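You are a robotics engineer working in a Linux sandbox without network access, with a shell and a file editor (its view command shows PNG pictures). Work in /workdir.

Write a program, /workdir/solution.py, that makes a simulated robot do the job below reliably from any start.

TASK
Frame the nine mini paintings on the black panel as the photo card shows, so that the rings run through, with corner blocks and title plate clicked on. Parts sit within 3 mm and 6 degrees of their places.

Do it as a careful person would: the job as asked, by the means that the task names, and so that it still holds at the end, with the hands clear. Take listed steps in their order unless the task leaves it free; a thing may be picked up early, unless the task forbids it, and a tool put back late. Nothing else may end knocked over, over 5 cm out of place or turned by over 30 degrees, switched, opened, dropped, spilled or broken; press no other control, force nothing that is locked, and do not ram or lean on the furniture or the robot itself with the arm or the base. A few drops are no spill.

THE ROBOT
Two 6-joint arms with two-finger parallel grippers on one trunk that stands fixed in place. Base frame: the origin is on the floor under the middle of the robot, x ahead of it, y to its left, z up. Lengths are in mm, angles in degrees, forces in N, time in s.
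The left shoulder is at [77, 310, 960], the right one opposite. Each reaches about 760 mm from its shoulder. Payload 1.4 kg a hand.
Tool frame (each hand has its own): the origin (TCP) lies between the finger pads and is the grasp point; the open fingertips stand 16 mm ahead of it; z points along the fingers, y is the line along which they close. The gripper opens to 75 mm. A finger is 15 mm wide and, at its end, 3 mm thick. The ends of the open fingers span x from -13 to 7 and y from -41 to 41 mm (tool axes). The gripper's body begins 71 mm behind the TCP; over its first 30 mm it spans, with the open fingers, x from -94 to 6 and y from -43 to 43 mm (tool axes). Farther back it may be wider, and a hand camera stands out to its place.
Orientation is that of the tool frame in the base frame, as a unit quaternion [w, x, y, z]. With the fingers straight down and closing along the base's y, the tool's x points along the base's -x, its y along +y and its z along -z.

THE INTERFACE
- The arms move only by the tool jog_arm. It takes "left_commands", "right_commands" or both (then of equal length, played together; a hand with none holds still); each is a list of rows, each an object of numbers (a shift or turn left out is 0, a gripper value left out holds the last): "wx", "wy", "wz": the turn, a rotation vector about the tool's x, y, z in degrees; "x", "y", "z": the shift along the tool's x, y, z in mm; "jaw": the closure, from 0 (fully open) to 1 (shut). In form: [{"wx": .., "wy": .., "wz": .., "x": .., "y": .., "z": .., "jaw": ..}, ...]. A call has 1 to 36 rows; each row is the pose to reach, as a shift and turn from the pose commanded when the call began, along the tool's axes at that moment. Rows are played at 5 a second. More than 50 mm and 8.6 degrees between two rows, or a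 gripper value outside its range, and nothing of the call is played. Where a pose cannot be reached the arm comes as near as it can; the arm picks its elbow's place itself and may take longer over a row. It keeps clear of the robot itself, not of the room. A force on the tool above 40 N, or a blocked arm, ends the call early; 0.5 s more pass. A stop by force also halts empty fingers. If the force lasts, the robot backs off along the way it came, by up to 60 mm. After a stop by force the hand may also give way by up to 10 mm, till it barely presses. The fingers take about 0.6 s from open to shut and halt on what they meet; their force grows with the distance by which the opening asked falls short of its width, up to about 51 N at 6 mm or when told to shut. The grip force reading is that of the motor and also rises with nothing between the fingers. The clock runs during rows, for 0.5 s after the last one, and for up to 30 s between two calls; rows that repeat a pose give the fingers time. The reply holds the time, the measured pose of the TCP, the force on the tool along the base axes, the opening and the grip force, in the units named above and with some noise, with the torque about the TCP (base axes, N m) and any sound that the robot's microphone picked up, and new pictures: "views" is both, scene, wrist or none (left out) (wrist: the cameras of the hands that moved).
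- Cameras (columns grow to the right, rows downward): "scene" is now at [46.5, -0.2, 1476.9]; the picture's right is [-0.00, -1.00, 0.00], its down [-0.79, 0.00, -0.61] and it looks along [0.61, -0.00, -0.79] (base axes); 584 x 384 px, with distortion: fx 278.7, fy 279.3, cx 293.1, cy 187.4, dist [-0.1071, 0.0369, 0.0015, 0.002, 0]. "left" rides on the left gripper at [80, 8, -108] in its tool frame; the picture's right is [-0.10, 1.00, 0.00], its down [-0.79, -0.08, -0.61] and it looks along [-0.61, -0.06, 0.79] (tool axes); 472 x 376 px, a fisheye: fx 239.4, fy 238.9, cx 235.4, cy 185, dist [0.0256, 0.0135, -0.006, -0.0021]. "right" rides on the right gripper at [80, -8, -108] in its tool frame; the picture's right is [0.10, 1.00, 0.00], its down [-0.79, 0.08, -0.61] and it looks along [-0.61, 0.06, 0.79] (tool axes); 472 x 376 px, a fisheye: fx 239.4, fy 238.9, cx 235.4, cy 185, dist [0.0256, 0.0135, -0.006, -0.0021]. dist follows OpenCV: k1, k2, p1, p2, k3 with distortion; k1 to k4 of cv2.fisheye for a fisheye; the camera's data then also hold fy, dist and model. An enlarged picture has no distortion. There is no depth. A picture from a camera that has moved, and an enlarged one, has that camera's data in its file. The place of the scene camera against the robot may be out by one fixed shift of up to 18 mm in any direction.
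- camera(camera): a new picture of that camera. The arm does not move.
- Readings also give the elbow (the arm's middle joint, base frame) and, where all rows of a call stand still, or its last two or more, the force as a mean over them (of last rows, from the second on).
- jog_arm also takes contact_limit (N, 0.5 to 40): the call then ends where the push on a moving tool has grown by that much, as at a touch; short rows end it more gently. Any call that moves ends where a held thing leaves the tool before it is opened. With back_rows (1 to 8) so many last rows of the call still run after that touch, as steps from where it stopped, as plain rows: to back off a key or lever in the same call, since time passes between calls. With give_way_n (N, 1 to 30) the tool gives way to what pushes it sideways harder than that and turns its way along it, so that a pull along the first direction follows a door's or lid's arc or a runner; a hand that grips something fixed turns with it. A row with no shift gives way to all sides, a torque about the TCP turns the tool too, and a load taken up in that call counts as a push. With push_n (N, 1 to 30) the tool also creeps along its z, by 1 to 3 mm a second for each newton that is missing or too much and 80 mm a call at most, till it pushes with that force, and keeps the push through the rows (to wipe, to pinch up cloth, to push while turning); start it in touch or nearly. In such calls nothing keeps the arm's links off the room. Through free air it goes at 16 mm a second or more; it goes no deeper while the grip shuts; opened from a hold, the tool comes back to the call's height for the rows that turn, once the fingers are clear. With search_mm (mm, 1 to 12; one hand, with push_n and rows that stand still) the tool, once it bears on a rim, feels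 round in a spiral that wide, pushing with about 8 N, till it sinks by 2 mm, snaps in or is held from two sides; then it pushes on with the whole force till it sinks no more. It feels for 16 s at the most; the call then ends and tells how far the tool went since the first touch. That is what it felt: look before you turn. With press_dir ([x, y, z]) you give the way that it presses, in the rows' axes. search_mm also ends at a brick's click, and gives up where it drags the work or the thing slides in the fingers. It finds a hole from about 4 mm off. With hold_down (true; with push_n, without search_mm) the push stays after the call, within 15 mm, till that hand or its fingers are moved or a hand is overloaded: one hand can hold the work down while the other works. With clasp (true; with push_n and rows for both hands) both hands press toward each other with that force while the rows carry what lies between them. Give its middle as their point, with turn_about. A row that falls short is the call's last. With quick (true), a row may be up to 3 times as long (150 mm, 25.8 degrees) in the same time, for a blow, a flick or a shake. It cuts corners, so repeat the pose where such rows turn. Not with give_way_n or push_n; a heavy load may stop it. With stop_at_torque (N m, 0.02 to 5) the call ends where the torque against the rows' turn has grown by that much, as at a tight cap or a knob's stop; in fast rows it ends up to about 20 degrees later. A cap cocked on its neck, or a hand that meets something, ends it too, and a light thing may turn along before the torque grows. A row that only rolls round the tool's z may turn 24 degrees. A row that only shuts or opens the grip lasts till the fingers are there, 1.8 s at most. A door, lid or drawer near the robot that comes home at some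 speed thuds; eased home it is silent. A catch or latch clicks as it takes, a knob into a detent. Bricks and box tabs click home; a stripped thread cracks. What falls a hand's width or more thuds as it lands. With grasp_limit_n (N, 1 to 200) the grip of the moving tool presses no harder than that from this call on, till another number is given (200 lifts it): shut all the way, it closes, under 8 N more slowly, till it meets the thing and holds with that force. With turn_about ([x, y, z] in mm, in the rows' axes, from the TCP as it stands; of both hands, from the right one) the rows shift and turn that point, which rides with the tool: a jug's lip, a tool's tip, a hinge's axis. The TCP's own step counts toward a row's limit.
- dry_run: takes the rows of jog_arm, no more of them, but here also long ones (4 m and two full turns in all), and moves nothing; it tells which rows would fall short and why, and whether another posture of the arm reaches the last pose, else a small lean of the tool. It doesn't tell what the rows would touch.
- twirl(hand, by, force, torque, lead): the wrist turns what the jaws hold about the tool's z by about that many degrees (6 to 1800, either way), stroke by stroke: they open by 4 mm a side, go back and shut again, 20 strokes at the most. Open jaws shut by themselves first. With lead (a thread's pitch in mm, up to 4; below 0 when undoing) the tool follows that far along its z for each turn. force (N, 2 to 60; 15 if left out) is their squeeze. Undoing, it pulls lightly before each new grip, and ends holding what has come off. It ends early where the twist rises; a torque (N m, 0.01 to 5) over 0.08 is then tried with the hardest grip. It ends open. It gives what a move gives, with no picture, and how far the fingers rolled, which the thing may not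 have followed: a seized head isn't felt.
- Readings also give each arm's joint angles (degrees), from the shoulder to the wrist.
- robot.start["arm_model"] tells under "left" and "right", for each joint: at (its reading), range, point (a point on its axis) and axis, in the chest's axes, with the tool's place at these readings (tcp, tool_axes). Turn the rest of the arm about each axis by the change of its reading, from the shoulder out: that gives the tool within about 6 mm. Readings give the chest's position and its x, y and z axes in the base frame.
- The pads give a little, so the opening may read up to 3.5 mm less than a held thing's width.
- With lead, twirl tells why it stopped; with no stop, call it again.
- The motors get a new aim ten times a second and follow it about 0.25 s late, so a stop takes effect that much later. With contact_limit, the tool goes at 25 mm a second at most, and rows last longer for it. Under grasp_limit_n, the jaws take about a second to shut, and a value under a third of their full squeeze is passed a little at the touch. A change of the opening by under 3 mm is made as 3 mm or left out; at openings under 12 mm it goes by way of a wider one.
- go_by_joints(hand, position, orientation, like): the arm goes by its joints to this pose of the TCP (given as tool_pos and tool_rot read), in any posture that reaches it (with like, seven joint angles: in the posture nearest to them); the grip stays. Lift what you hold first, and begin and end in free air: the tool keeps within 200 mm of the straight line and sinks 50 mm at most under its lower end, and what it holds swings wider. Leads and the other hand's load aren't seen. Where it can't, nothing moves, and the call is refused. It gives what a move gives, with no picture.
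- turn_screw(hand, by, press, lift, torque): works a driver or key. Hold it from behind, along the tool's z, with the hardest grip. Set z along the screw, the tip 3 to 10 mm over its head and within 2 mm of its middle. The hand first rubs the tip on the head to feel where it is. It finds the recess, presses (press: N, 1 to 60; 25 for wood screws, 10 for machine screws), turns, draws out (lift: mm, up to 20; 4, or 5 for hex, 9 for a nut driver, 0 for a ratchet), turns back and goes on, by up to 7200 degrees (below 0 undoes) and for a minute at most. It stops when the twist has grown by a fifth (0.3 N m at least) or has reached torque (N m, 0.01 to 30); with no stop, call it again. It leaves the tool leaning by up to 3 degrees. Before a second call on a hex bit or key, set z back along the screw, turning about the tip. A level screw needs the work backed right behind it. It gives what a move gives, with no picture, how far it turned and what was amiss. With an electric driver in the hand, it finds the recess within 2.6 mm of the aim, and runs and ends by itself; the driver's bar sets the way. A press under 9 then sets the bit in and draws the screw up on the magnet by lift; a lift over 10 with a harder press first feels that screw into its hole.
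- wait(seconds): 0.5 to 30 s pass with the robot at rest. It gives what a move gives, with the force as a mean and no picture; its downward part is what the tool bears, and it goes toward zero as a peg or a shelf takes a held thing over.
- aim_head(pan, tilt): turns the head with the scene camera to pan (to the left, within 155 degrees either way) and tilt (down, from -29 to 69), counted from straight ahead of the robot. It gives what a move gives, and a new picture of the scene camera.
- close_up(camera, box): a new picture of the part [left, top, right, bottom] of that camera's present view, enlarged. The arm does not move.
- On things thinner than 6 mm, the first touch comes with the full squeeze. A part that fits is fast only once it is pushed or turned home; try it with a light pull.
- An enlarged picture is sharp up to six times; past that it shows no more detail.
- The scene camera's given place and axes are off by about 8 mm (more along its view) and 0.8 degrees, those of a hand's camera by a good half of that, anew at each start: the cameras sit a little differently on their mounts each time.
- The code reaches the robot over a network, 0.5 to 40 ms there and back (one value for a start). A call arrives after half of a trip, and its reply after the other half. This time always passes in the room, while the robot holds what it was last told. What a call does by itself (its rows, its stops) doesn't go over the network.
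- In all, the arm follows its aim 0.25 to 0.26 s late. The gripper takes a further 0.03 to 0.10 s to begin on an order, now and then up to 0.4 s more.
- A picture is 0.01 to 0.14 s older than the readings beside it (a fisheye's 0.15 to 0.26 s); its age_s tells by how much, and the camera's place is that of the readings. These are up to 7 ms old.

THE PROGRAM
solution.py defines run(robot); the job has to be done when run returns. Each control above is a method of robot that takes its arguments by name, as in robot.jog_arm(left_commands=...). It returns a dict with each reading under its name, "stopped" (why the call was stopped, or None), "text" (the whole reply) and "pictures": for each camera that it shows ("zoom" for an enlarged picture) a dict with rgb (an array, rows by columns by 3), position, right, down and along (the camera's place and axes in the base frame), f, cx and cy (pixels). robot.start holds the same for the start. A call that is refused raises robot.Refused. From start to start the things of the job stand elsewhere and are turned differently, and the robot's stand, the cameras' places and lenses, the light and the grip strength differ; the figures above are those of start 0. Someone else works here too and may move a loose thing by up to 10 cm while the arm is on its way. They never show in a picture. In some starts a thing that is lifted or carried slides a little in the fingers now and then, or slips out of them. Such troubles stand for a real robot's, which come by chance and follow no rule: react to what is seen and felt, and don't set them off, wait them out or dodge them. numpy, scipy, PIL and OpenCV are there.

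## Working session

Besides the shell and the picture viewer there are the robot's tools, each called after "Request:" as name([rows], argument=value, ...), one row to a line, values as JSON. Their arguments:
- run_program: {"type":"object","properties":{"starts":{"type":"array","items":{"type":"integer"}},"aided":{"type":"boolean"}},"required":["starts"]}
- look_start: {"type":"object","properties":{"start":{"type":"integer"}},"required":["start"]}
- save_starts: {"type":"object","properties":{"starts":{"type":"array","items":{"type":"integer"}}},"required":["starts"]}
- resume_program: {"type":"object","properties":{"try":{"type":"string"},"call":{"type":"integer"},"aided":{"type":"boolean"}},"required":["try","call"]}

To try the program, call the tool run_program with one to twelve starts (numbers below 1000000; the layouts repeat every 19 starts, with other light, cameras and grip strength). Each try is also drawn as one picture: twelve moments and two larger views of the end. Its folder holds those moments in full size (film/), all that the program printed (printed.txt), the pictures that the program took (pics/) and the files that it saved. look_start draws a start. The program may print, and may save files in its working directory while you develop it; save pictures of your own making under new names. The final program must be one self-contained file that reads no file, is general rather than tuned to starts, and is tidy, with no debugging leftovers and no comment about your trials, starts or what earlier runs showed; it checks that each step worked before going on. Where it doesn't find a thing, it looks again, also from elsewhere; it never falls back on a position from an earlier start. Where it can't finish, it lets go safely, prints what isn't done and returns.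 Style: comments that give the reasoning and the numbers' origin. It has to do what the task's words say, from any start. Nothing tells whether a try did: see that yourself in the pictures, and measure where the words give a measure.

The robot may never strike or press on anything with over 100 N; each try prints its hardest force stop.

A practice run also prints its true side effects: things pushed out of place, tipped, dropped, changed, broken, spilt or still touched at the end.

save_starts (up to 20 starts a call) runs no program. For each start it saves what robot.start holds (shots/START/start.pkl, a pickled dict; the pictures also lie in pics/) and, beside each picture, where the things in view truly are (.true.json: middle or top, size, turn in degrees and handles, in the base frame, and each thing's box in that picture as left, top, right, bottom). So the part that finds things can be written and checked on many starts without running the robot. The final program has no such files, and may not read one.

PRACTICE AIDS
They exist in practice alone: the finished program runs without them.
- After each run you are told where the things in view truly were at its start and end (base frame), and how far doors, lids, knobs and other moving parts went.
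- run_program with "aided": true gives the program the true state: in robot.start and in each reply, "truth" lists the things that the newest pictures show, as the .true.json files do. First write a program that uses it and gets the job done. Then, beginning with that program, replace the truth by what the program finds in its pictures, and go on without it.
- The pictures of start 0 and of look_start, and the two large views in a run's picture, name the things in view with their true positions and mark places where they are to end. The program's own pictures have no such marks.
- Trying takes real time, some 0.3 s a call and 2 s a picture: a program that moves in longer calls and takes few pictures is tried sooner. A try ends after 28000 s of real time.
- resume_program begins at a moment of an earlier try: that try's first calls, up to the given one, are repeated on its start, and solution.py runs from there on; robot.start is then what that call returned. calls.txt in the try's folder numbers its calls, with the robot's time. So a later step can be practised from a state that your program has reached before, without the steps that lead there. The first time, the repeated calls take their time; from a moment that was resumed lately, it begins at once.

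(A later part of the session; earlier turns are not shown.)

```bash
cd /workdir && ls -la . src dev runs && cat src/10_geometry.py src/15_models.py
```

```text
.:
total 44
drwxr-xr-x  9 agent agent 4096 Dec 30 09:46 .
drwxr-xr-x 22 root  root  4096 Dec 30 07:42 ..
drwxr-xr-x  3 agent agent 4096 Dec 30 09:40 dev
drwxr-xr-x  2 agent agent 4096 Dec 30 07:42 pics
drwxr-xr-x 17 agent agent 4096 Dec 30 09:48 runs
drwxr-xr-x 21 agent agent 4096 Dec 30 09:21 shots
-rw-r--r--  1 agent agent 1078 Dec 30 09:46 solution.py
drwxr-xr-x  2 agent agent 4096 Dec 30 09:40 src
drwxr-xr-x  3 agent agent 4096 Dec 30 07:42 start0
drwxr-xr-x  2 agent agent 4096 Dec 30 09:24 view

dev:
total 34028
drwxr-xr-x 3 agent agent     4096 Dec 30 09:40 .
drwxr-xr-x 9 agent agent     4096 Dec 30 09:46 ..
drwxr-xr-x 2 agent agent     4096 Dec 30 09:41 __pycache__
-rw-r--r-- 1 agent agent     3270 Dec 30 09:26 base.py
-rw-r--r-- 1 agent agent     2848 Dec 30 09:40 exp.py
-rw-r--r-- 1 agent agent      798 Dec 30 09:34 lib.py
-rw-r--r-- 1 agent agent     1067 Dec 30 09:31 m1.py
-rw-r--r-- 1 agent agent 34793733 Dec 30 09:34 m2.pkl
-rw-r--r-- 1 agent agent     2060 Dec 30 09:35 m2.py
-rw-r--r-- 1 agent agent     1461 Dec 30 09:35 m3.py
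-rw-r--r-- 1 agent agent     1392 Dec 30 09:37 m4.py
-rw-r--r-- 1 agent agent     1775 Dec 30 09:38 m5.py
-rw-r--r-- 1 agent agent      842 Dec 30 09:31 sheet.py

runs:
total 68
drwxr-xr-x 17 agent agent 4096 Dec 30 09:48 .
drwxr-xr-x  9 agent agent 4096 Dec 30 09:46 ..
drwxr-xr-x  3 agent agent 4096 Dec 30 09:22 002_start1
drwxr-xr-x  4 agent agent 4096 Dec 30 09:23 003_start0
drwxr-xr-x  4 agent agent 4096 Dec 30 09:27 004_start0
drwxr-xr-x  4 agent agent 4096 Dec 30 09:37 005_start0
drwxr-xr-x  4 agent agent 4096 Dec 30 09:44 006_start0
drwxr-xr-x  4 agent agent 4096 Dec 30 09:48 007_start19
drwxr-xr-x  4 agent agent 4096 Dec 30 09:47 007_start20
drwxr-xr-x  4 agent agent 4096 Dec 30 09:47 007_start21
drwxr-xr-x  4 agent agent 4096 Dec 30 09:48 007_start22
drwxr-xr-x  4 agent agent 4096 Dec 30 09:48 007_start23
drwxr-xr-x  4 agent agent 4096 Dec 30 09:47 007_start24
drwxr-xr-x  4 agent agent 4096 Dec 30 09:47 007_start25
drwxr-xr-x  4 agent agent 4096 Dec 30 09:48 007_start26
drwxr-xr-x  4 agent agent 4096 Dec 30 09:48 007_start27
drwxr-xr-x  4 agent agent 4096 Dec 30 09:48 007_start28

src:
total 52
drwxr-xr-x 2 agent agent  4096 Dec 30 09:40 .
drwxr-xr-x 9 agent agent  4096 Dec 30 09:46 ..
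-rw-r--r-- 1 agent agent  8874 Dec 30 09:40 10_geometry.py
-rw-r--r-- 1 agent agent  4273 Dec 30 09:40 15_models.py
-rw-r--r-- 1 agent agent 11312 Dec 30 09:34 20_vision.py
-rw-r--r-- 1 agent agent 10044 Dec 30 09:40 30_arm.py
import itertools
import math

import cv2
import numpy as np
from scipy.spatial.transform import Rotation

# ----------------------------------------------------------------------------
# Rigid motions. Poses are 4 x 4 matrices, lengths mm, angles degrees.
# ----------------------------------------------------------------------------

X_AXIS, Y_AXIS, Z_AXIS = np.eye(3)


def pose(rotation=None, position=(0, 0, 0)):
    result = np.eye(4)
    if rotation is not None:
        result[:3, :3] = rotation
    result[:3, 3] = position
    return result


def inverse(frame):
    back = frame[:3, :3].T
    return pose(back, -back @ frame[:3, 3])


def rotation(vector):
    return cv2.Rodrigues(np.radians(np.asarray(vector, float)))[0]


def rotation_vector(matrix):
    return np.degrees(Rotation.from_matrix(matrix[:3, :3]).as_rotvec())


def shift(x=0.0, y=0.0, z=0.0):
    return pose(None, (x, y, z))


def turn(x=0.0, y=0.0, z=0.0):
    return pose(rotation((x, y, z)))


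def turn_about(vector, pivot):
    matrix = rotation(vector)
    return pose(matrix, pivot - matrix @ pivot)


def transform(frame, points):
    return np.asarray(points, float) @ frame[:3, :3].T + frame[:3, 3]


def length(vector):
    return float(np.linalg.norm(vector))


def unit(vectors):
    return vectors / np.maximum(np.linalg.norm(vectors, axis=-1, keepdims=True), 1e-9)


def angle_between(a, b):
    return math.degrees(math.acos(np.clip(unit(a) @ unit(b), -1, 1)))


def turn_onto(a, b):
    """Rotation vector of the shortest turn from direction a to direction b."""
    return unit(np.cross(a, b)) * angle_between(a, b)


def apart(a, b):
    """Distance and angle between two poses."""
    cosine = (np.trace(a[:3, :3].T @ b[:3, :3]) - 1) / 2
    return length(a[:3, 3] - b[:3, 3]), math.degrees(math.acos(np.clip(cosine, -1, 1)))


def blend(a, b, share):
    vector = rotation_vector(a[:3, :3].T @ b[:3, :3])
    return pose(a[:3, :3] @ rotation(share * vector), a[:3, 3] + share * (b[:3, 3] - a[:3, 3]))


def heading(direction):
    return math.degrees(math.atan2(direction[1], direction[0]))


# ----------------------------------------------------------------------------
# Shapes: unions of convex solids. One model serves to find a thing's edges in
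# a picture, to tell what hides what, and to keep the hands clear of things.
# ----------------------------------------------------------------------------

def rectangle(x, y, z, centre=(0, 0)):
    return np.array([[centre[0] + sx * x / 2, centre[1] + sy * y / 2, z]
                     for sx, sy in ((-1, -1), (1, -1), (1, 1), (-1, 1))])


def circle(diameter, z, centre=(0, 0), corners=12):
    angles = np.arange(corners) * 2 * np.pi / corners
    # The polygon is drawn to the circle's area, so that it is not seen smaller.
    radius = diameter / 2 / math.sqrt(np.sinc(2 / corners))
    return np.column_stack([centre[0] + radius * np.cos(angles),
                            centre[1] + radius * np.sin(angles), np.full(corners, z)])


class Solid:
    """A convex solid through a stack of like polygons, grown by `rounding`.

    `weight` and `creases` tell how much its outline and its inner edges count in
    a fit; `seams` names the polygons where it only joins another solid.
    """

    def __init__(self, rings, rounding=0.0, creases=0.5, weight=1.0, seams=()):
        self.corners = np.vstack(rings)
        self.rounding, self.creases, self.weight = rounding, creases, weight
        n, top = len(rings[0]), len(rings) - 1
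        faces = [list(range(n)), list(range(top * n, top * n + n))]
        faces += [[k * n + i, k * n + (i + 1) % n, (k + 1) * n + (i + 1) % n, (k + 1) * n + i]
                  for k in range(top) for i in range(n)]
        self.middle = self.corners.mean(axis=0)
        self.radius = np.linalg.norm(self.corners - self.middle, axis=1).max() + rounding
        planes, sides = [], {}
        for index, face in enumerate(faces):
            points = self.corners[face]
            normal = unit(np.cross(points, np.roll(points, -1, axis=0)).sum(axis=0))
            if normal @ (points[0] - self.middle) < 0:
                normal = -normal
            planes.append([*normal, (points @ normal).max() + rounding])
            for a, b in zip(face, face[1:] + face[:1]):
                sides.setdefault((min(a, b), max(a, b)), []).append(index)
        self.planes = np.array(planes)
        self.edges = np.array([[*ends, *both] for ends, both in sides.items()
                               if ends[0] // n != ends[1] // n or ends[0] // n not in seams])

    def distance(self, points):
        """Lower bound of the distance to the solid; below zero inside it."""
        return (points @ self.planes[:, :3].T - self.planes[:, 3]).max(axis=1)

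    def crossed(self, eye, points, margin):
        """Which lines of sight from the eye to the points run through the solid."""
        ahead = (points - eye) @ self.planes[:, :3].T
        room = self.planes[:, 3] + margin - self.planes[:, :3] @ eye
        share = room / np.where(np.abs(ahead) < 1e-9, 1e-9, ahead)
        enter = np.where(ahead <= -1e-9, share, 0).max(axis=1)
        leave = np.where(ahead > -1e-9, share, 1).min(axis=1)
        return enter < leave


def block(x, y, bottom, top, centre=(0, 0), rounding=0.0, **style):
    x, y = x - 2 * rounding, y - 2 * rounding
    return Solid([rectangle(x, y, bottom + rounding, centre), rectangle(x, y, top - rounding, centre)],
                 rounding, **style)


class Shape:
    def __init__(self, *solids):
        self.solids = solids
        self.corners = np.vstack([s.corners for s in solids])
        self.middles = np.array([s.middle for s in solids])
        self.radii = np.array([s.radius for s in solids])
        self.ends = np.vstack([s.corners[s.edges[:, :2]] for s in solids])
        self.sides = np.vstack([s.planes[s.edges[:, 2:]] for s in solids])
        self.style = np.vstack([np.tile([s.rounding, s.creases, s.weight], (len(s.edges), 1))
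                                for s in solids])

    def distance(self, points, beyond=30.0):
        """Distance of each point to the shape, cut off at `beyond`."""
        result = np.full(len(points), beyond)
        low, high = points.min(axis=0), points.max(axis=0)
        gaps = np.linalg.norm(self.middles - np.clip(self.middles, low, high), axis=1) - self.radii
        for index in np.flatnonzero(gaps < beyond):
            result = np.minimum(result, self.solids[index].distance(points))
        return result

    def hides(self, eye, points, margin):
        result = np.zeros(len(points), bool)
        rays, offsets = unit(points - eye), self.middles - eye
        miss = (offsets ** 2).sum(axis=1) - np.maximum(rays @ offsets.T, 0) ** 2
        near = miss < (self.radii + 2 * abs(margin)) ** 2
        for index in np.flatnonzero(near.any(axis=0)):
            some = np.flatnonzero(near[:, index])
            result[some] |= self.solids[index].crossed(eye, points[some], margin)
        return result

    def edges_seen(self, eye, spacing):
        """Points on the edges that face the eye, `spacing` radians apart.

        Gives the points, the edges' directions, their weights, whether they
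        belong to a solid's outline, and the direction out of that solid.
        """
        middles = self.ends.mean(axis=1)
        sight = unit(eye - middles)
        facing = np.einsum('ijk,ik->ij', self.sides[:, :, :3], sight)
        outline = (facing > 0).sum(axis=1) == 1
        # A crease is only told from the outline while both of its faces are some
        # way from edge-on, and only shows where they meet at a good angle.
        bend = (self.sides[:, 0, :3] * self.sides[:, 1, :3]).sum(axis=1)
        crease = (facing > 0.12).all(axis=1) & (bend < 0.9) & (self.style[:, 1] > 0)
        keep = np.flatnonzero((outline | crease) & (self.style[:, 2] > 0))
        spans = self.ends[keep, 1] - self.ends[keep, 0]
        seen = (np.linalg.norm(np.cross(spans, sight[keep]), axis=1)
                / np.linalg.norm(eye - middles[keep], axis=1))
        counts = np.clip(np.round(seen / spacing), seen > spacing / 5, 80).astype(int)
        which = np.repeat(np.arange(len(keep)), counts)
        shares = (np.arange(len(which)) - np.repeat(np.cumsum(counts) - counts, counts) + 0.5) / counts[which]
        edge = keep[which]
        points = self.ends[edge, 0] + shares[:, None] * spans[which]
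        along = unit(spans[which])
        between = unit(self.sides[edge, :, :3].sum(axis=1))
        across = unit(np.cross(along, eye - points))
        across *= np.sign((across * between).sum(axis=1, keepdims=True) + 1e-9)
        rim = outline[edge]
        points += self.style[edge, :1] * np.where(rim[:, None], across, between)
        weights = self.style[edge, 2] * np.where(rim, 1, self.style[edge, 1])
        return points, along, weights, rim, across


# ----------------------------------------------------------------------------
# The kit's dimensions, measured on close-ups. A part's origin is the middle of
# its underside; the panel's is on its face under the middle pad, with x to the
# right and y to the top of the picture as the card shows it.
# ----------------------------------------------------------------------------

PANEL_THICKNESS = 10.0
BOARD_THICKNESS = 9.0
PITCH = 64.0            # between the pads
PLINTH_TOP = 7.5        # a painting rests here
BOSS_TOP = 16.5
FRAME_LINE = 111.0      # from the middle to the rails and corner blocks
RAIL_PEGS = 60.0
PEG_TOP = 11.6
PLATE_LINE = -145.0
PLATE_PEGS = 25.0
PLATE_PEG_TOP = 7.0
CELLS = [(column, row) for row in (1, 0, -1) for column in (-1, 0, 1)]


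def peg(centre, diameter, top):
    return Solid([circle(diameter, 0, centre), circle(diameter, top - 1.2, centre),
                  circle(diameter - 2.4, top, centre)], creases=0)


def panel_shape():
    solids = [block(256, 288, -PANEL_THICKNESS, 0, (0, -16), rounding=0.8)]
    for cell in CELLS:
        centre = np.array(cell) * PITCH
        solids.append(block(41.4, 41.4, 0, PLINTH_TOP, centre))
        solids.append(Solid([rectangle(32.8, 32.8, PLINTH_TOP, centre), rectangle(32.8, 32.8, 14, centre),
                             rectangle(29, 29, BOSS_TOP, centre)], creases=0.3))
    for a, b in itertools.product((-1, 1), repeat=2):
        for x, y in ((FRAME_LINE, FRAME_LINE), (RAIL_PEGS, FRAME_LINE), (FRAME_LINE, RAIL_PEGS)):
            solids.append(peg((a * x, b * y), 7.5, PEG_TOP))
    solids += [peg((a * PLATE_PEGS, PLATE_LINE), 5.5, PLATE_PEG_TOP) for a in (-1, 1)]
    return Shape(*solids)


PANEL = panel_shape()
PAINTING = Shape(block(50, 50, 0, 16, rounding=1.5, creases=0.4))
RAIL = Shape(block(195, 20, 0, 26, rounding=0.8))
CORNER = Shape(block(26, 26, 0, 27.5, seams=(1,)), block(34, 34, 27, 35, rounding=2.0, creases=0.2))
PLATE = Shape(block(76, 22, 0, 9))


# ----------------------------------------------------------------------------
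# The gripper in its tool frame, from its data sheet and from pictures of it.
# ----------------------------------------------------------------------------

FULL_OPENING = 75.0
FINGER_TIP = 16.0
FINGER_FRONT = 6.0      # the fingers' straight edge, which faces the camera
# Sections of a finger: z, its back edge in x, its thickness.
FINGER = [(-66, -100, 34), (-44, -54, 20), (-14, -30, 7), (FINGER_TIP, -6, 2)]


def slab(x0, x1, y0, y1, z):
    return rectangle(x1 - x0, abs(y1 - y0), z, ((x0 + x1) / 2, (y0 + y1) / 2))


def finger_solids(opening):
    solids = []
    for side in (-1, 1):
        rings = [slab(back, FINGER_FRONT, side * opening / 2, side * (opening / 2 + thick), z)
                 for z, back, thick in FINGER]
        solids += [Solid(rings[0:2], weight=0), Solid(rings[1:3], creases=0, seams=(0, 1)),
                   Solid(rings[2:4], creases=0, seams=(0,))]
    return solids


def gripper_shape(opening):
    """The fingers and the carriage behind them: what a hand's camera sees of it."""
    return Shape(*finger_solids(opening), block(114, max(opening + 76, 100), -104, -66, (-45, 0), weight=0))


def gripper_points(opening):
    """Points on the gripper, its camera and the wrist, dense at the fingertips."""
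    heights, backs, thicks = np.array(FINGER).T
    points = []
    for z in (16, 12, 8, 3, -3, -10, -18, -28, -40, -53, -66):
        back, thick = np.interp(z, heights, backs), np.interp(z, heights, thicks) + 1
        for x in np.linspace(back, FINGER_FRONT + 1, 4 if z > 0 else 6):
            points += [(x, side * (opening / 2 + y), z) for side in (-1, 1) for y in (0, thick)]
    half = max(opening / 2 + 38, 50)
    points += itertools.product(np.linspace(-102, 10, 6), np.linspace(-half, half, 7), (-68, -100))
    for z, radius in ((-135, 32), (-170, 34), (-205, 45), (-245, 45)):
        points += list(circle(2 * radius, z, (-44.5, 0), 8))
    # The camera is a 28 mm cube behind its lens, leaning by 38 degrees, on a stalk.
    cube = np.array(list(itertools.product((-14, 0, 14), (-22, 0, 22), (-14, 14))))
    points += list(transform(shift(90, 0, -122) @ turn(y=-38), cube))
    points += [(x, 0, -122) for x in (10, 35, 60)]
    return np.array(points, float)
```

```bash
cd /workdir && cat src/20_vision.py src/30_arm.py
```

```text
# ----------------------------------------------------------------------------
# Pictures, and fitting a shape's edges to them.
# ----------------------------------------------------------------------------

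def given_pose(picture):
    """The camera pose that comes with a picture."""
    u, _, vt = np.linalg.svd(np.array([picture['right'], picture['down'], picture['along']]).T)
    return pose(u @ vt, picture['position'])


def sample(image, pixels):
    flat = pixels.reshape(-1, 2).astype(np.float32)
    rows = -(-len(flat) // 1024)
    padded = np.zeros((rows * 1024, 2), np.float32)
    padded[:len(flat)] = flat
    values = cv2.remap(image, padded.reshape(rows, 1024, 2), None, cv2.INTER_LINEAR,
                       borderMode=cv2.BORDER_REPLICATE)
    return values.reshape(rows * 1024, -1)[:len(flat)].reshape(*pixels.shape[:-1], -1)


class View:
    """A picture, its lens, the camera's pose, and the robot's own parts in it."""

    def __init__(self, picture, camera, screens=()):
        self.image = picture['rgb'].astype(np.float32)
        self.height, self.width = self.image.shape[:2]
        self.f = picture['f']
        self.focal = np.array([picture['f'], picture.get('fy', picture['f'])])
        self.centre = np.array([picture['cx'], picture['cy']]) + PIXEL_ORIGIN
        self.lens, self.dist = picture.get('model'), picture.get('dist')
        self.camera = camera
        self.screens = list(screens)  # (shape, pose in the camera's frame, margin)
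        self.slopes = {}

    def project(self, points):
        local = transform(inverse(self.camera), points)
        flat = local[..., :2] / np.maximum(local[..., 2:], 1e-3)
        square = np.minimum((flat ** 2).sum(axis=-1, keepdims=True), 1e6)
        if self.lens == 'fisheye':
            radius = np.sqrt(square) + 1e-9
            angle = np.minimum(np.arctan(radius), 1.35)
            flat = flat / radius * angle * np.polyval([*self.dist[3::-1], 1], angle ** 2)
        elif self.lens:
            flat = flat * (1 + self.dist[0] * square + self.dist[1] * square ** 2)
        return flat * self.focal + self.centre

    def rays(self, pixels):
        """Lines of sight through pixels of a picture without distortion."""
        flat = (np.asarray(pixels, float) - self.centre) / self.focal
        return np.concatenate([flat, np.ones_like(flat[..., :1])], axis=-1) @ self.camera[:3, :3].T

    def on_level(self, pixels, z):
        rays, eye = self.rays(pixels), self.camera[:3, 3]
        return eye + rays * (z - eye[2]) / np.minimum(rays[..., 2:], -1e-3)

    def inside(self, pixels, border=3):
        result = ((pixels >= border) & (pixels <= (self.width - 1 - border, self.height - 1 - border))).all(axis=-1)
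        if self.lens == 'fisheye':  # its corners are dark beyond about one radian
            result &= np.linalg.norm((pixels - self.centre) / self.focal, axis=-1) < 1.0
        return result

    def hidden(self, points, others=()):
        """Which points lie behind the robot's parts or the (shape, pose) pairs in `others`."""
        eye = self.camera[:3, 3]
        screens = [(s, self.camera @ p, m) for s, p, m in self.screens] + [(s, p, 0.0) for s, p in others]
        result = np.zeros(len(points), bool)
        if len(points):
            # Stopping short keeps a point from being hidden by what it rests on.
            short = points + 1.5 * unit(eye - points)
            for shape, frame, margin in screens:
                back = inverse(frame)
                result |= shape.hides(transform(back, eye), transform(back, short), margin)
        return result

    def slope(self, blur):
        """Colour gradients, scaled so that a step of one grey level gives one."""
        if blur not in self.slopes:
            smooth = cv2.GaussianBlur(self.image, (0, 0), blur)
            scale = math.sqrt(2 * np.pi * (blur ** 2 + 1)) / 8
            self.slopes[blur] = [cv2.Sobel(smooth, -1, dx, 1 - dx, scale=scale) for dx in (1, 0)]
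        return self.slopes[blur]


PIXEL_ORIGIN = 0.0


class Edges:
    """The points on a shape's edges that one view should show."""

    def __init__(self, view, shape, frame, others, spacing=6.0, border=3):
        eye = transform(inverse(frame), view.camera[:3, 3])
        points, along, weights, rim, out = shape.edges_seen(eye, spacing / view.f)
        world = transform(frame, points)
        keep = view.inside(view.project(world), border)
        keep &= (world - view.camera[:3, 3]) @ view.camera[:3, 2] > 10
        keep[keep] = ~view.hidden(world[keep], others)
        if len(shape.solids) > 1 and keep.any():
            keep[keep] = ~shape.hides(eye, points[keep] + 0.3 * out[keep] + 0.6 * unit(eye - points[keep]), 0.0)
        self.view, self.points, self.weights, self.rim = view, world[keep], weights[keep], rim[keep]
        self.pixels = view.project(self.points)
        self.tangents = unit(view.project(self.points + 0.1 * along[keep] @ frame[:3, :3].T) - self.pixels)
        self.normals = self.tangents[:, ::-1] * (1, -1)
        outward = view.project(self.points + 0.1 * out[keep] @ frame[:3, :3].T) - self.pixels
        self.normals *= np.sign((self.normals * outward).sum(axis=1, keepdims=True) + 1e-12)

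    def steps(self, reach):
        """Colour steps across the edges: their offsets in pixels and their clearness, 0 to 1."""
        offsets = np.arange(-reach - 2, reach + 3)
        line = self.pixels[:, None] + offsets[None, :, None] * self.normals[:, None]
        strips = np.stack([line + k * self.tangents[:, None] for k in (-2, -1, 0, 1, 2)])
        colours = sample(self.view.image, strips).mean(axis=0)
        change = np.linalg.norm(colours[:, 2:] - colours[:, :-2], axis=2)
        before, here, after = change[:, :-2], change[:, 1:-1], change[:, 2:]
        peak = (here > before) & (here >= after) & self.view.inside(line[:, 2:-2], 1)
        fine = 0.5 * (before - after) / np.minimum(before - 2 * here + after, -1e-6)
        # The grain gives steps of about 6 levels. Sharpening puts a weak echo two
        # pixels beside each strong step; it is no edge.
        echo = here < 0.4 * cv2.dilate(here, np.ones((1, 7), np.uint8))
        clear = here ** 2 / (here ** 2 + 14.0 ** 2)
        return offsets[2:-2] + np.clip(fine, -0.5, 0.5), np.where(peak & ~echo, clear, 0)

    def jacobian(self, pivot):
        """Pixels across each edge for a shift (mm) and a turn about the pivot (degrees)."""
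        by_shift = np.column_stack([((self.view.project(self.points + 0.05 * axis) - self.pixels)
                                     * self.normals).sum(axis=1) / 0.05 for axis in np.eye(3)])
        return np.hstack([by_shift, np.radians(np.cross(self.points - pivot, by_shift))])


class Fit:
    """A fitted pose, the share of its edges that was found, and how sure it is."""

    def __init__(self, frame, support=0.0, count=0, covariance=None):
        self.pose, self.support, self.count = frame, support, count
        self.covariance = np.eye(6) * 1e4 if covariance is None else covariance


def refine(shape, frame, views, spread, others=(), reaches=(10, 5, 3, 3), pivot=None, prior=None):
    """Moves a shape until its edges lie on the pictures' edges.

    `spread` holds how far the prior pose may be off: three shifts and three
    turns about the pivot, along the base axes.
    """
    prior = frame if prior is None else prior
    anchor = transform(inverse(prior), prior[:3, 3] if pivot is None else pivot)
    stiffness = np.diag(1 / np.asarray(spread, float) ** 2)
    result = Fit(frame)
    for reach in reaches:
        seen = [e for e in (Edges(v, shape, frame, others) for v in views) if len(e.points)]
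        if sum(len(e.points) for e in seen) < 8:
            return Fit(frame)
        centre = transform(frame, anchor)
        jacobian = np.vstack([e.jacobian(centre) for e in seen])
        weights = np.concatenate([e.weights for e in seen])
        offsets, clear = (np.vstack(part) for part in zip(*(e.steps(reach) for e in seen)))
        drift = np.r_[centre - transform(prior, anchor), rotation_vector(frame[:3, :3] @ prior[:3, :3].T)]
        step, rows = np.zeros(6), np.arange(len(weights))
        for width in np.geomspace(reach / 1.5, max(0.8, reach / 5), 7):
            misses = offsets - (jacobian @ step)[:, None]
            votes = clear * np.exp(-0.5 * (misses / width) ** 2)
            best = votes.argmax(axis=1)
            # Neighbouring points err together, so each counts as 1.5 px of error.
            trust = weights * votes[rows, best] / max(1.5, width) ** 2
            normal = jacobian.T @ (jacobian * trust[:, None]) + stiffness
            step += np.linalg.solve(normal, jacobian.T @ (trust * misses[rows, best]) - stiffness @ (drift + step))
        frame = shift(*step[:3]) @ turn_about(step[3:], centre) @ frame
        found = (clear * np.exp(-0.5 * ((offsets - (jacobian @ step)[:, None]) / 1.2) ** 2)).max(axis=1)
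        result = Fit(frame, float(weights @ found / weights.sum()), len(weights), np.linalg.inv(normal))
    return result


def edge_scores(view, pixels, normals, weights, blur):
    """Mean clearness of the edges across the normals, for each row of pixels."""
    across, down = (sample(s, pixels) for s in view.slope(blur))
    nx, ny = normals[..., :1], normals[..., 1:]
    right = ((across * nx + down * ny) ** 2).sum(axis=-1)
    wrong = ((across * ny - down * nx) ** 2).sum(axis=-1)
    clear = right / (right + 3 * wrong + 25.0 ** 2) * view.inside(pixels, 1)
    return clear @ weights / weights.sum()


def slide_guesses(shape, frame, view, others, angle, count=3, rolls=(0,), scales=(1,)):
    """Poses that lay the shape on edges when it is slid over the picture by up to `angle`."""
    edges = Edges(view, shape, frame, others, spacing=9.0, border=0)
    if len(edges.points) < 8:
        return [frame]
    some = slice(None, None, 1 + len(edges.points) // 160)
    points, normals, weights = edges.points[some], edges.normals[some], edges.weights[some]
    eye, middle = view.camera[:3, 3], points.mean(axis=0)
    ray = unit(middle - eye)
    first = unit(np.cross(ray, view.camera[:3, 1]))
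    second = np.cross(ray, first)
    stride = max(angle / 10, math.degrees(2.5 / view.f))
    blur = round(min(5.0, max(1.5, 0.6 * math.radians(stride) * view.f)))
    ticks = np.arange(-math.ceil(angle / stride), math.ceil(angle / stride) + 1) * stride
    grid = np.array([(a, b) for a in ticks for b in ticks if math.hypot(a, b) <= angle + stride / 2])
    swings = Rotation.from_rotvec(np.radians(grid @ [first, second])).as_matrix()
    found = []
    for roll, scale in itertools.product(rolls, scales):
        change = shift(*(middle - eye) * (scale - 1)) @ turn_about(ray * roll, eye)
        moved = np.einsum('nij,pj->npi', swings, transform(change, points) - eye) + eye
        scores = edge_scores(view, view.project(moved), normals, weights, blur)
        found += [(scores[i], grid[i], pose(swings[i], eye - swings[i] @ eye) @ change)
                  for i in np.argsort(-scores)[:25]]
    chosen = []
    for _, place, change in sorted(found, key=lambda item: -item[0]):
        if len(chosen) < count and all(length(place - other) > 1.5 * stride for other, _ in chosen):
            chosen.append((place, change))
    return [change @ frame for _, change in chosen]


# ----------------------------------------------------------------------------
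# One arm: its kinematics, where it truly is, and its moves.
# ----------------------------------------------------------------------------

# Link lengths, from robot.start['arm_model'].
SHOULDER_OFFSET, UPPER_ARM, FOREARM, ELBOW_ZERO = 20.0, 264.0, 252.2, 13.8
WRIST_LINK, WRIST_TO_TCP = 74.0, np.array([44.6, 0.0, 166.0])


class Posture:
    """The joint angles that give a tool pose, and how far they are from their limits."""

    def __init__(self, base, tool):
        wrist = tool[:3, 3] - tool[:3, :3] @ WRIST_TO_TCP
        self.azimuth = heading(wrist - base)
        cos, sin = math.cos(math.radians(self.azimuth)), math.sin(math.radians(self.azimuth))
        out, side = np.array([cos, sin, 0]), np.array([-sin, cos, 0])
        along = tool[:3, 2]
        pitch = math.atan2(along @ out, along[2]) % (2 * np.pi)
        link = math.sin(pitch) * out + math.cos(pitch) * Z_AXIS
        hinge = math.cos(pitch) * out - math.sin(pitch) * Z_AXIS
        self.pitch = math.degrees(pitch)
        self.yaw = math.degrees(math.asin(np.clip(along @ side, -1, 1)))
        self.roll = math.degrees(math.atan2(-(hinge @ tool[:3, 1]), hinge @ tool[:3, 0]))
        self.knuckle = wrist - WRIST_LINK * link
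        shoulder = base + SHOULDER_OFFSET * out
        self.radius, height = (self.knuckle - shoulder) @ out, self.knuckle[2] - base[2]
        stretch = math.hypot(self.radius, height)
        bend = math.acos(np.clip((stretch ** 2 - UPPER_ARM ** 2 - FOREARM ** 2) / (2 * UPPER_ARM * FOREARM), -1, 1))
        lift = (math.atan2(self.radius, height)
                - math.atan2(FOREARM * math.sin(bend), UPPER_ARM + FOREARM * math.cos(bend)))
        elbow = shoulder + UPPER_ARM * (math.sin(lift) * out + math.cos(lift) * Z_AXIS)
        flex = self.pitch - math.degrees(lift + bend) - ELBOW_ZERO
        # One number for the room left: degrees at a joint, or 2 mm of reach.
        self.room = min((UPPER_ARM + FOREARM - stretch) / 2, (self.radius - 110) / 2,
                        88 - abs(flex), 88 - abs(self.yaw), 118 - abs(self.roll), 100 - abs(self.azimuth))
        self.axes = np.array([Z_AXIS, side, side, side, hinge, along])
        self.pivots = np.array([base, shoulder, elbow, self.knuckle, wrist, wrist])
        self.forearm_radius = (self.knuckle - elbow) @ out
        self.tool = tool

    def error_map(self):
        """How the tool's true pose (shift, turn) depends on the arm's error terms.

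        The terms are: six joint zeros; sag of the shoulder, elbow and two wrist
        joints in proportion to their levers; the base's place; a local rest.
        """
        joints = np.vstack([np.radians(np.cross(self.axes, self.tool[:3, 3] - self.pivots)).T, self.axes.T])
        levers = [self.radius / 400 - 1, self.forearm_radius / 250 - 1,
                  math.sin(math.radians(self.pitch)), math.sin(math.radians(self.yaw))]
        return np.hstack([joints, joints[:, 1:5] * levers, np.eye(6)[:, :3], np.eye(6)])


def tool_between(base, first, last, share):
    """A tool pose on the way between two postures, with each wrist joint turning evenly."""
    def mix(a, b):
        return a + share * (b - a)
    knuckle = mix(first.knuckle, last.knuckle)
    link = rotation((0, 0, heading(knuckle - base))) @ rotation((0, mix(first.pitch, last.pitch), 0))
    axes = link @ rotation((-mix(first.yaw, last.yaw), 0, 0)) @ rotation((0, 0, mix(first.roll, last.roll)))
    position = knuckle + WRIST_LINK * link[:, 2] + axes @ WRIST_TO_TCP
    position[2] = max(position[2], mix(first.tool[2, 3], last.tool[2, 3]))
    return pose(axes, position)


def nudged(frame, twist):
    return pose(rotation(twist[3:]) @ frame[:3, :3], frame[:3, 3] + twist[:3])


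def twist_between(start, end):
    return np.r_[end[:3, 3] - start[:3, 3], rotation_vector(end[:3, :3] @ start[:3, :3].T)]


class Arm:
    """Poses given to an arm are true ones; it allows for its own errors."""

    # Spread of the error terms: the readings are said to be some mm and 2 to 6 degrees off.
    LOCAL_SPREAD = np.array([1.5, 1.5, 1.5, 0.4, 0.4, 0.4])
    ERROR_SPREAD = np.r_[1, 1, 1, 2.5, 2.5, 2.5, 0.6, 0.6, 1, 1, 12, 12, 8, LOCAL_SPREAD]

    def __init__(self, robot, name):
        self.robot, self.name = robot, name
        start = robot.start
        points = start['arm_model'][name]['point']
        self.base = np.array([points[0][0], points[0][1], points[1][2]]) + start['chest position']
        self.errors = np.zeros(len(self.ERROR_SPREAD))
        self.doubt = np.diag(self.ERROR_SPREAD ** 2)
        self.take(start)
        self.command = self.reading.copy()
        picture = start['pictures'][name]
        self.mount = inverse(self.reading) @ given_pose(picture)
        self.lens = View(picture, np.eye(4))
        self.load = self.hold = None  # the part in the fingers, and its pose in the tool frame

    def take(self, reply):
        w, x, y, z = reply[self.name + '_tool_rot']
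        self.reading = pose(Rotation.from_quat([x, y, z, w]).as_matrix(), reply[self.name + '_tool_pos'])
        self.opening = reply[self.name + '_grip_width']
        self.force = np.array(reply[self.name + '_wrist_force'])
        self.reply = reply

    # Where the tool truly is.

    def error_at(self, reading):
        return Posture(self.base, reading).error_map() @ self.errors

    def tool(self):
        return nudged(self.reading, self.error_at(self.reading))

    def as_read(self, tool):
        reading = tool
        for _ in range(3):
            reading = nudged(tool, -self.error_at(reading))
        return reading

    def learn(self, tool, covariance):
        """Kalman update of the error terms with a seen tool pose."""
        slopes = Posture(self.base, self.reading).error_map()
        gain = self.doubt @ slopes.T @ np.linalg.inv(slopes @ self.doubt @ slopes.T + covariance)
        self.errors += gain @ (twist_between(self.reading, tool) - slopes @ self.errors)
        self.doubt -= gain @ slopes @ self.doubt

    def forget(self, distance, angle):
        """Play in the joints makes the local rest fade with every move."""
        keep = np.ones(len(self.errors))
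        keep[-6:] = 0.9 * math.exp(-distance / 120 - angle / 40)
        self.errors *= keep
        self.doubt *= np.outer(keep, keep)
        self.doubt[-6:, -6:] += np.diag((1 - keep[-6:] ** 2) * self.LOCAL_SPREAD ** 2)

    def room(self, tool):
        return Posture(self.base, nudged(tool, -self.error_at(tool))).room

    # Moves.

    def jog(self, commands, opening=None, **options):
        """Plays commanded poses, one a row. Tells whether they ran to their end."""
        before = self.reading
        for first in range(0, len(commands), 36):
            rows = []
            for command in commands[first:first + 36]:
                step = inverse(self.command) @ command
                rows.append(dict(zip(('x', 'y', 'z', 'wx', 'wy', 'wz'),
                                     map(float, [*step[:3, 3], *rotation_vector(step)]))))
                if opening is not None:
                    rows[-1]['jaw'] = float(np.clip(1 - opening / FULL_OPENING, 0, 1))
            self.take(self.robot.jog_arm(**{self.name + '_commands': rows}, **options))
            self.command = command
            if self.reply['stopped'] or 'push_n' in options:
                self.command = self.reading.copy()
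                break
        self.forget(*apart(before, self.reading))
        return not self.reply['stopped']

    @staticmethod
    def paced(way, step):
        """Poses along way(share) in rows of `step` mm or 7.5 degrees, easing in and out."""
        shares = np.linspace(0, 1, 21)
        poses = [way(share) for share in shares]
        rows = np.cumsum([0] + [max(d / step, a / 7.5, 1e-6) for d, a in map(apart, poses, poses[1:])])
        count = math.ceil(rows[-1] + (rows[-1] > 1.5))
        marks = np.clip((np.arange(1, count + 1) - 0.5) / (count - 1), 0, 1) if count > 2 \
            else np.arange(1, count + 1) / count
        return [way(np.interp(mark * rows[-1], rows, shares)) for mark in marks]

    def line(self, start, end, step):
        return self.paced(lambda share: blend(start, end, share), step)

    def swing(self, start, end, step=40):
        first, last = Posture(self.base, start), Posture(self.base, end)
        return self.paced(lambda share: tool_between(self.base, first, last, share), step)

    def move(self, tool, step=25, opening=None, **options):
        """A straight move. It is taken from where the tool is, not from where it was sent."""
        end = self.as_read(tool)
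        self.command = self.reading.copy()
        return self.jog(self.line(self.command, end, step), opening, **options)

    def grip(self, opening, rows=1, **options):
        return self.jog([self.command] * rows, opening, **options)

    # Its camera.

    def screens(self, load=False, margin=1.5):
        back = inverse(self.mount)
        result = [(gripper_shape(self.opening), back, margin)]
        if load and self.load:
            result.append((self.load.shape, back @ self.hold, margin))
        return result

    def close_up(self, points, border=12):
        """An enlarged picture that holds these points of the tool frame, as far as the camera sees them."""
        pixels = self.lens.project(transform(inverse(self.mount), points))
        box = box_around(pixels, border, self.lens, least=80)
        return self.robot.close_up(camera=self.name, box=box)['pictures']['zoom']

    def view(self, picture, load=False):
        return View(picture, self.tool() @ self.mount, self.screens(load))


def box_around(pixels, border, view, least):
    size = np.array([view.width, view.height])
    low, high = np.clip(pixels.min(axis=0) - border, 0, size), np.clip(pixels.max(axis=0) + border, 0, size)
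    half = np.maximum(high - low, least) / 2
    middle = np.clip((low + high) / 2, half, size - half)
    return [int(value) for value in (*(middle - half), *(middle + half))]
```

```bash
cd /workdir && cat dev/lib.py dev/exp.py solution.py dev/sheet.py
```

```text
import glob,pickle,json,sys,time
for _f in sorted(glob.glob('/workdir/src/*.py')):
    exec(compile(open(_f).read(),_f,'exec'))
from sheet import sheet
np.set_printoptions(suppress=True,linewidth=170,precision=2)
def draw(view,items,others=(),scale=1.0):
    im=cv2.resize(view.image[:,:,::-1].astype(np.uint8),None,fx=scale,fy=scale,interpolation=cv2.INTER_CUBIC)
    for shape,frame in items:
        e=Edges(view,shape,frame,[o for o in others if o[1] is not frame],spacing=5)
        for p,r in zip(e.pixels,e.rim):
            cv2.circle(im,tuple(int(v) for v in np.round(((p+0.5)*scale-0.5)*16)),14,(0,255,0) if r else (255,0,255),-1,cv2.LINE_AA,4)
    return im
def tool_of(r,h):
    q=r[h+'_tool_rot']
    return pose(Rotation.from_quat([q[1],q[2],q[3],q[0]]).as_matrix(),r[h+'_tool_pos'])
import sys; sys.path.insert(0,'/workdir/dev')
from lib import *
import lib
class Rec:
    """records all calls"""
    def __init__(s,robot): s._r=robot; s.start=robot.start; s.Refused=robot.Refused; s.log=[]; s.tag=None; s.last={k:v for k,v in robot.start.items() if k!='pictures'}
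    def __getattr__(s,n):
        def f(**k):
            t=time.time(); r=getattr(s._r,n)(**k)
            if 'left_tool_pos' in r: s.last={a:b for a,b in r.items() if a!='pictures'}
            s.log.append(dict(name=n,args=k,reply=r,read=s.last,tag=s.tag,dt=time.time()-t)); return r
        return f
    def save(s): pickle.dump(dict(start=s.start,log=s.log),open('log.pkl','wb'))
DOWN=np.diag([-1.,1,-1])
def down(p,yaw=0,lean=0): return pose(rotation([0,0,yaw])@rotation([0,-lean,0])@DOWN,p)
def travel(a,T,opening=None):
    a.command=a.reading.copy(); ok=a.jog(a.swing(a.command,a.as_read(T)),opening)
    if not ok: print(a.reply['text'])
def state(a,tag=''):
    r=a.reply; print(tag,a.name,'tool',a.tool()[:3,3],'lag',twist_between(a.command,a.reading),'F',a.force,'w',a.opening,r[a.name+'_gripper_force'],r['stopped'],'t',r['clock'],[ (k,v) for k,v in r.items() if not k.startswith(('left','right','chest','head')) and k not in('text','pictures','stopped','clock','truth')])
def calibrate(a):
    views=[]
    for w in (75,24):
        a.grip(w,4)
        p=a.close_up(np.array([[0,-42,20],[0,42,20],[0,-42,-30],[0,42,-30]]))
        sh=Shape(*finger_solids(a.opening)); v=View(p,a.mount)
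        g=slide_guesses(sh,np.eye(4),v,[],4,scales=(.95,1,1.05))[0]
        f=refine(sh,g,[v],[4,4,4,.4,.4,.4],pivot=a.mount[:3,3],prior=np.eye(4))
        m=inverse(f.pose)@a.mount; print('mount',a.name,w,twist_between(a.mount,m),round(f.support,2)); views.append(m)
    a.mount=views[0]
def fix(a,F,pts=None,others=()):
    p=a.close_up(np.array([[70,-70,30],[70,70,30],[-60,-70,30],[-60,70,30]]) if pts is None else pts)
    v=a.view(p,load=True)
    fits=[refine(PANEL,g,[v],[30]*3+[10]*3,others,pivot=a.tool()[:3,3]) for g in slide_guesses(PANEL,F,v,others,7,rolls=(-3,0,3))]
    f=max(fits,key=lambda f:f.support); T=F@inverse(f.pose)@a.tool()
    print('fix',round(f.support,2),f.count,twist_between(a.tool(),T),np.sqrt(np.diag(f.covariance)))
    if f.support>0.5: a.learn(T,f.covariance)
    return f
def find(a,shape,F,angle=7,others=()):
    p=a.close_up(transform(inverse(a.tool())@F,shape.corners),25)
    v=a.view(p)
    fits=[refine(shape,g,[v],[10]*3+[5]*3,others) for g in slide_guesses(shape,F,v,others,angle,rolls=(-4,0,4),scales=(.94,1,1.06))]
    f=max(fits,key=lambda f:f.support)
    print('find',[round(x.support,2) for x in fits],f.count,twist_between(F,f.pose),np.sqrt(np.diag(f.covariance)))
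    a.robot.n=getattr(a.robot,'__dict__').get('n',0)+1
    cv2.imwrite('ov_%02d.png'%a.robot.n,draw(v,[(shape,f.pose)],others))
    return f.pose
import sys; sys.path.insert(0,'/workdir/dev')
from exp import *
def run(robot):
    R=Rec(robot)
    try:
        l,r=Arm(R,'left'),Arm(R,'right')
        for a,s in((l,1),(r,-1)):
            travel(a,down([370,s*330,900],0,0))
            R.tag='cal'
            for w in (75,24):
                a.grip(w,2)
                a.close_up(np.array([[0,-42,20],[0,42,20],[0,-42,-30],[0,42,-30]]))
            R.tag=None
            travel(a,down([130,s*560,960],s*75,0),75); state(a)
        R.tag='head'; p=R.aim_head(pan=0,tilt=54)['pictures']['scene']
        v=View(p,np.eye(4)); R.tag='tile'
        for b in (-0.33,0.09):
            for u in (-1.02,-0.36,0.30):
                px=v.project(np.array([[x,y,1] for x in(u,u+0.36,u+.72) for y in(b,b+0.23,b+.46)]))
                z=R.close_up(camera='scene',box=box_around(px,0,v,20))['pictures']['zoom']; print(z['f'],z['cx'],z['cy'])
        R.tag='card'
        px=v.project(np.array([[x,y,1] for x in(-.4,.4) for y in(-.7,-.1)]))
        R.close_up(camera='scene',box=box_around(px,0,v,20))
    finally:
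        R.save()
import cv2,numpy as np,sys
def sheet(ims,out,cols=4,size=None,labels=None):
    ims=[cv2.imread(i) if isinstance(i,str) else i for i in ims]
    if size: ims=[cv2.resize(i,None,fx=size/max(i.shape[:2]),fy=size/max(i.shape[:2]),interpolation=cv2.INTER_AREA if size<max(i.shape[:2]) else cv2.INTER_CUBIC) for i in ims]
    H=max(i.shape[0] for i in ims); W=max(i.shape[1] for i in ims)
    cols=min(cols,len(ims)); rows=-(-len(ims)//cols)
    o=np.zeros((rows*H,cols*W,3),np.uint8)
    for k,i in enumerate(ims):
        y,x=k//cols*H,k%cols*W
        o[y:y+i.shape[0],x:x+i.shape[1]]=i
        cv2.putText(o,str(labels[k] if labels else k),(x+3,y+16),0,0.55,(0,0,255),2)
    cv2.imwrite(out,o)
if __name__=='__main__':
    sheet(sys.argv[4:],sys.argv[1],int(sys.argv[2]),int(sys.argv[3]) or None,[f.split('/')[-1][:-4] for f in sys.argv[4:]])
```

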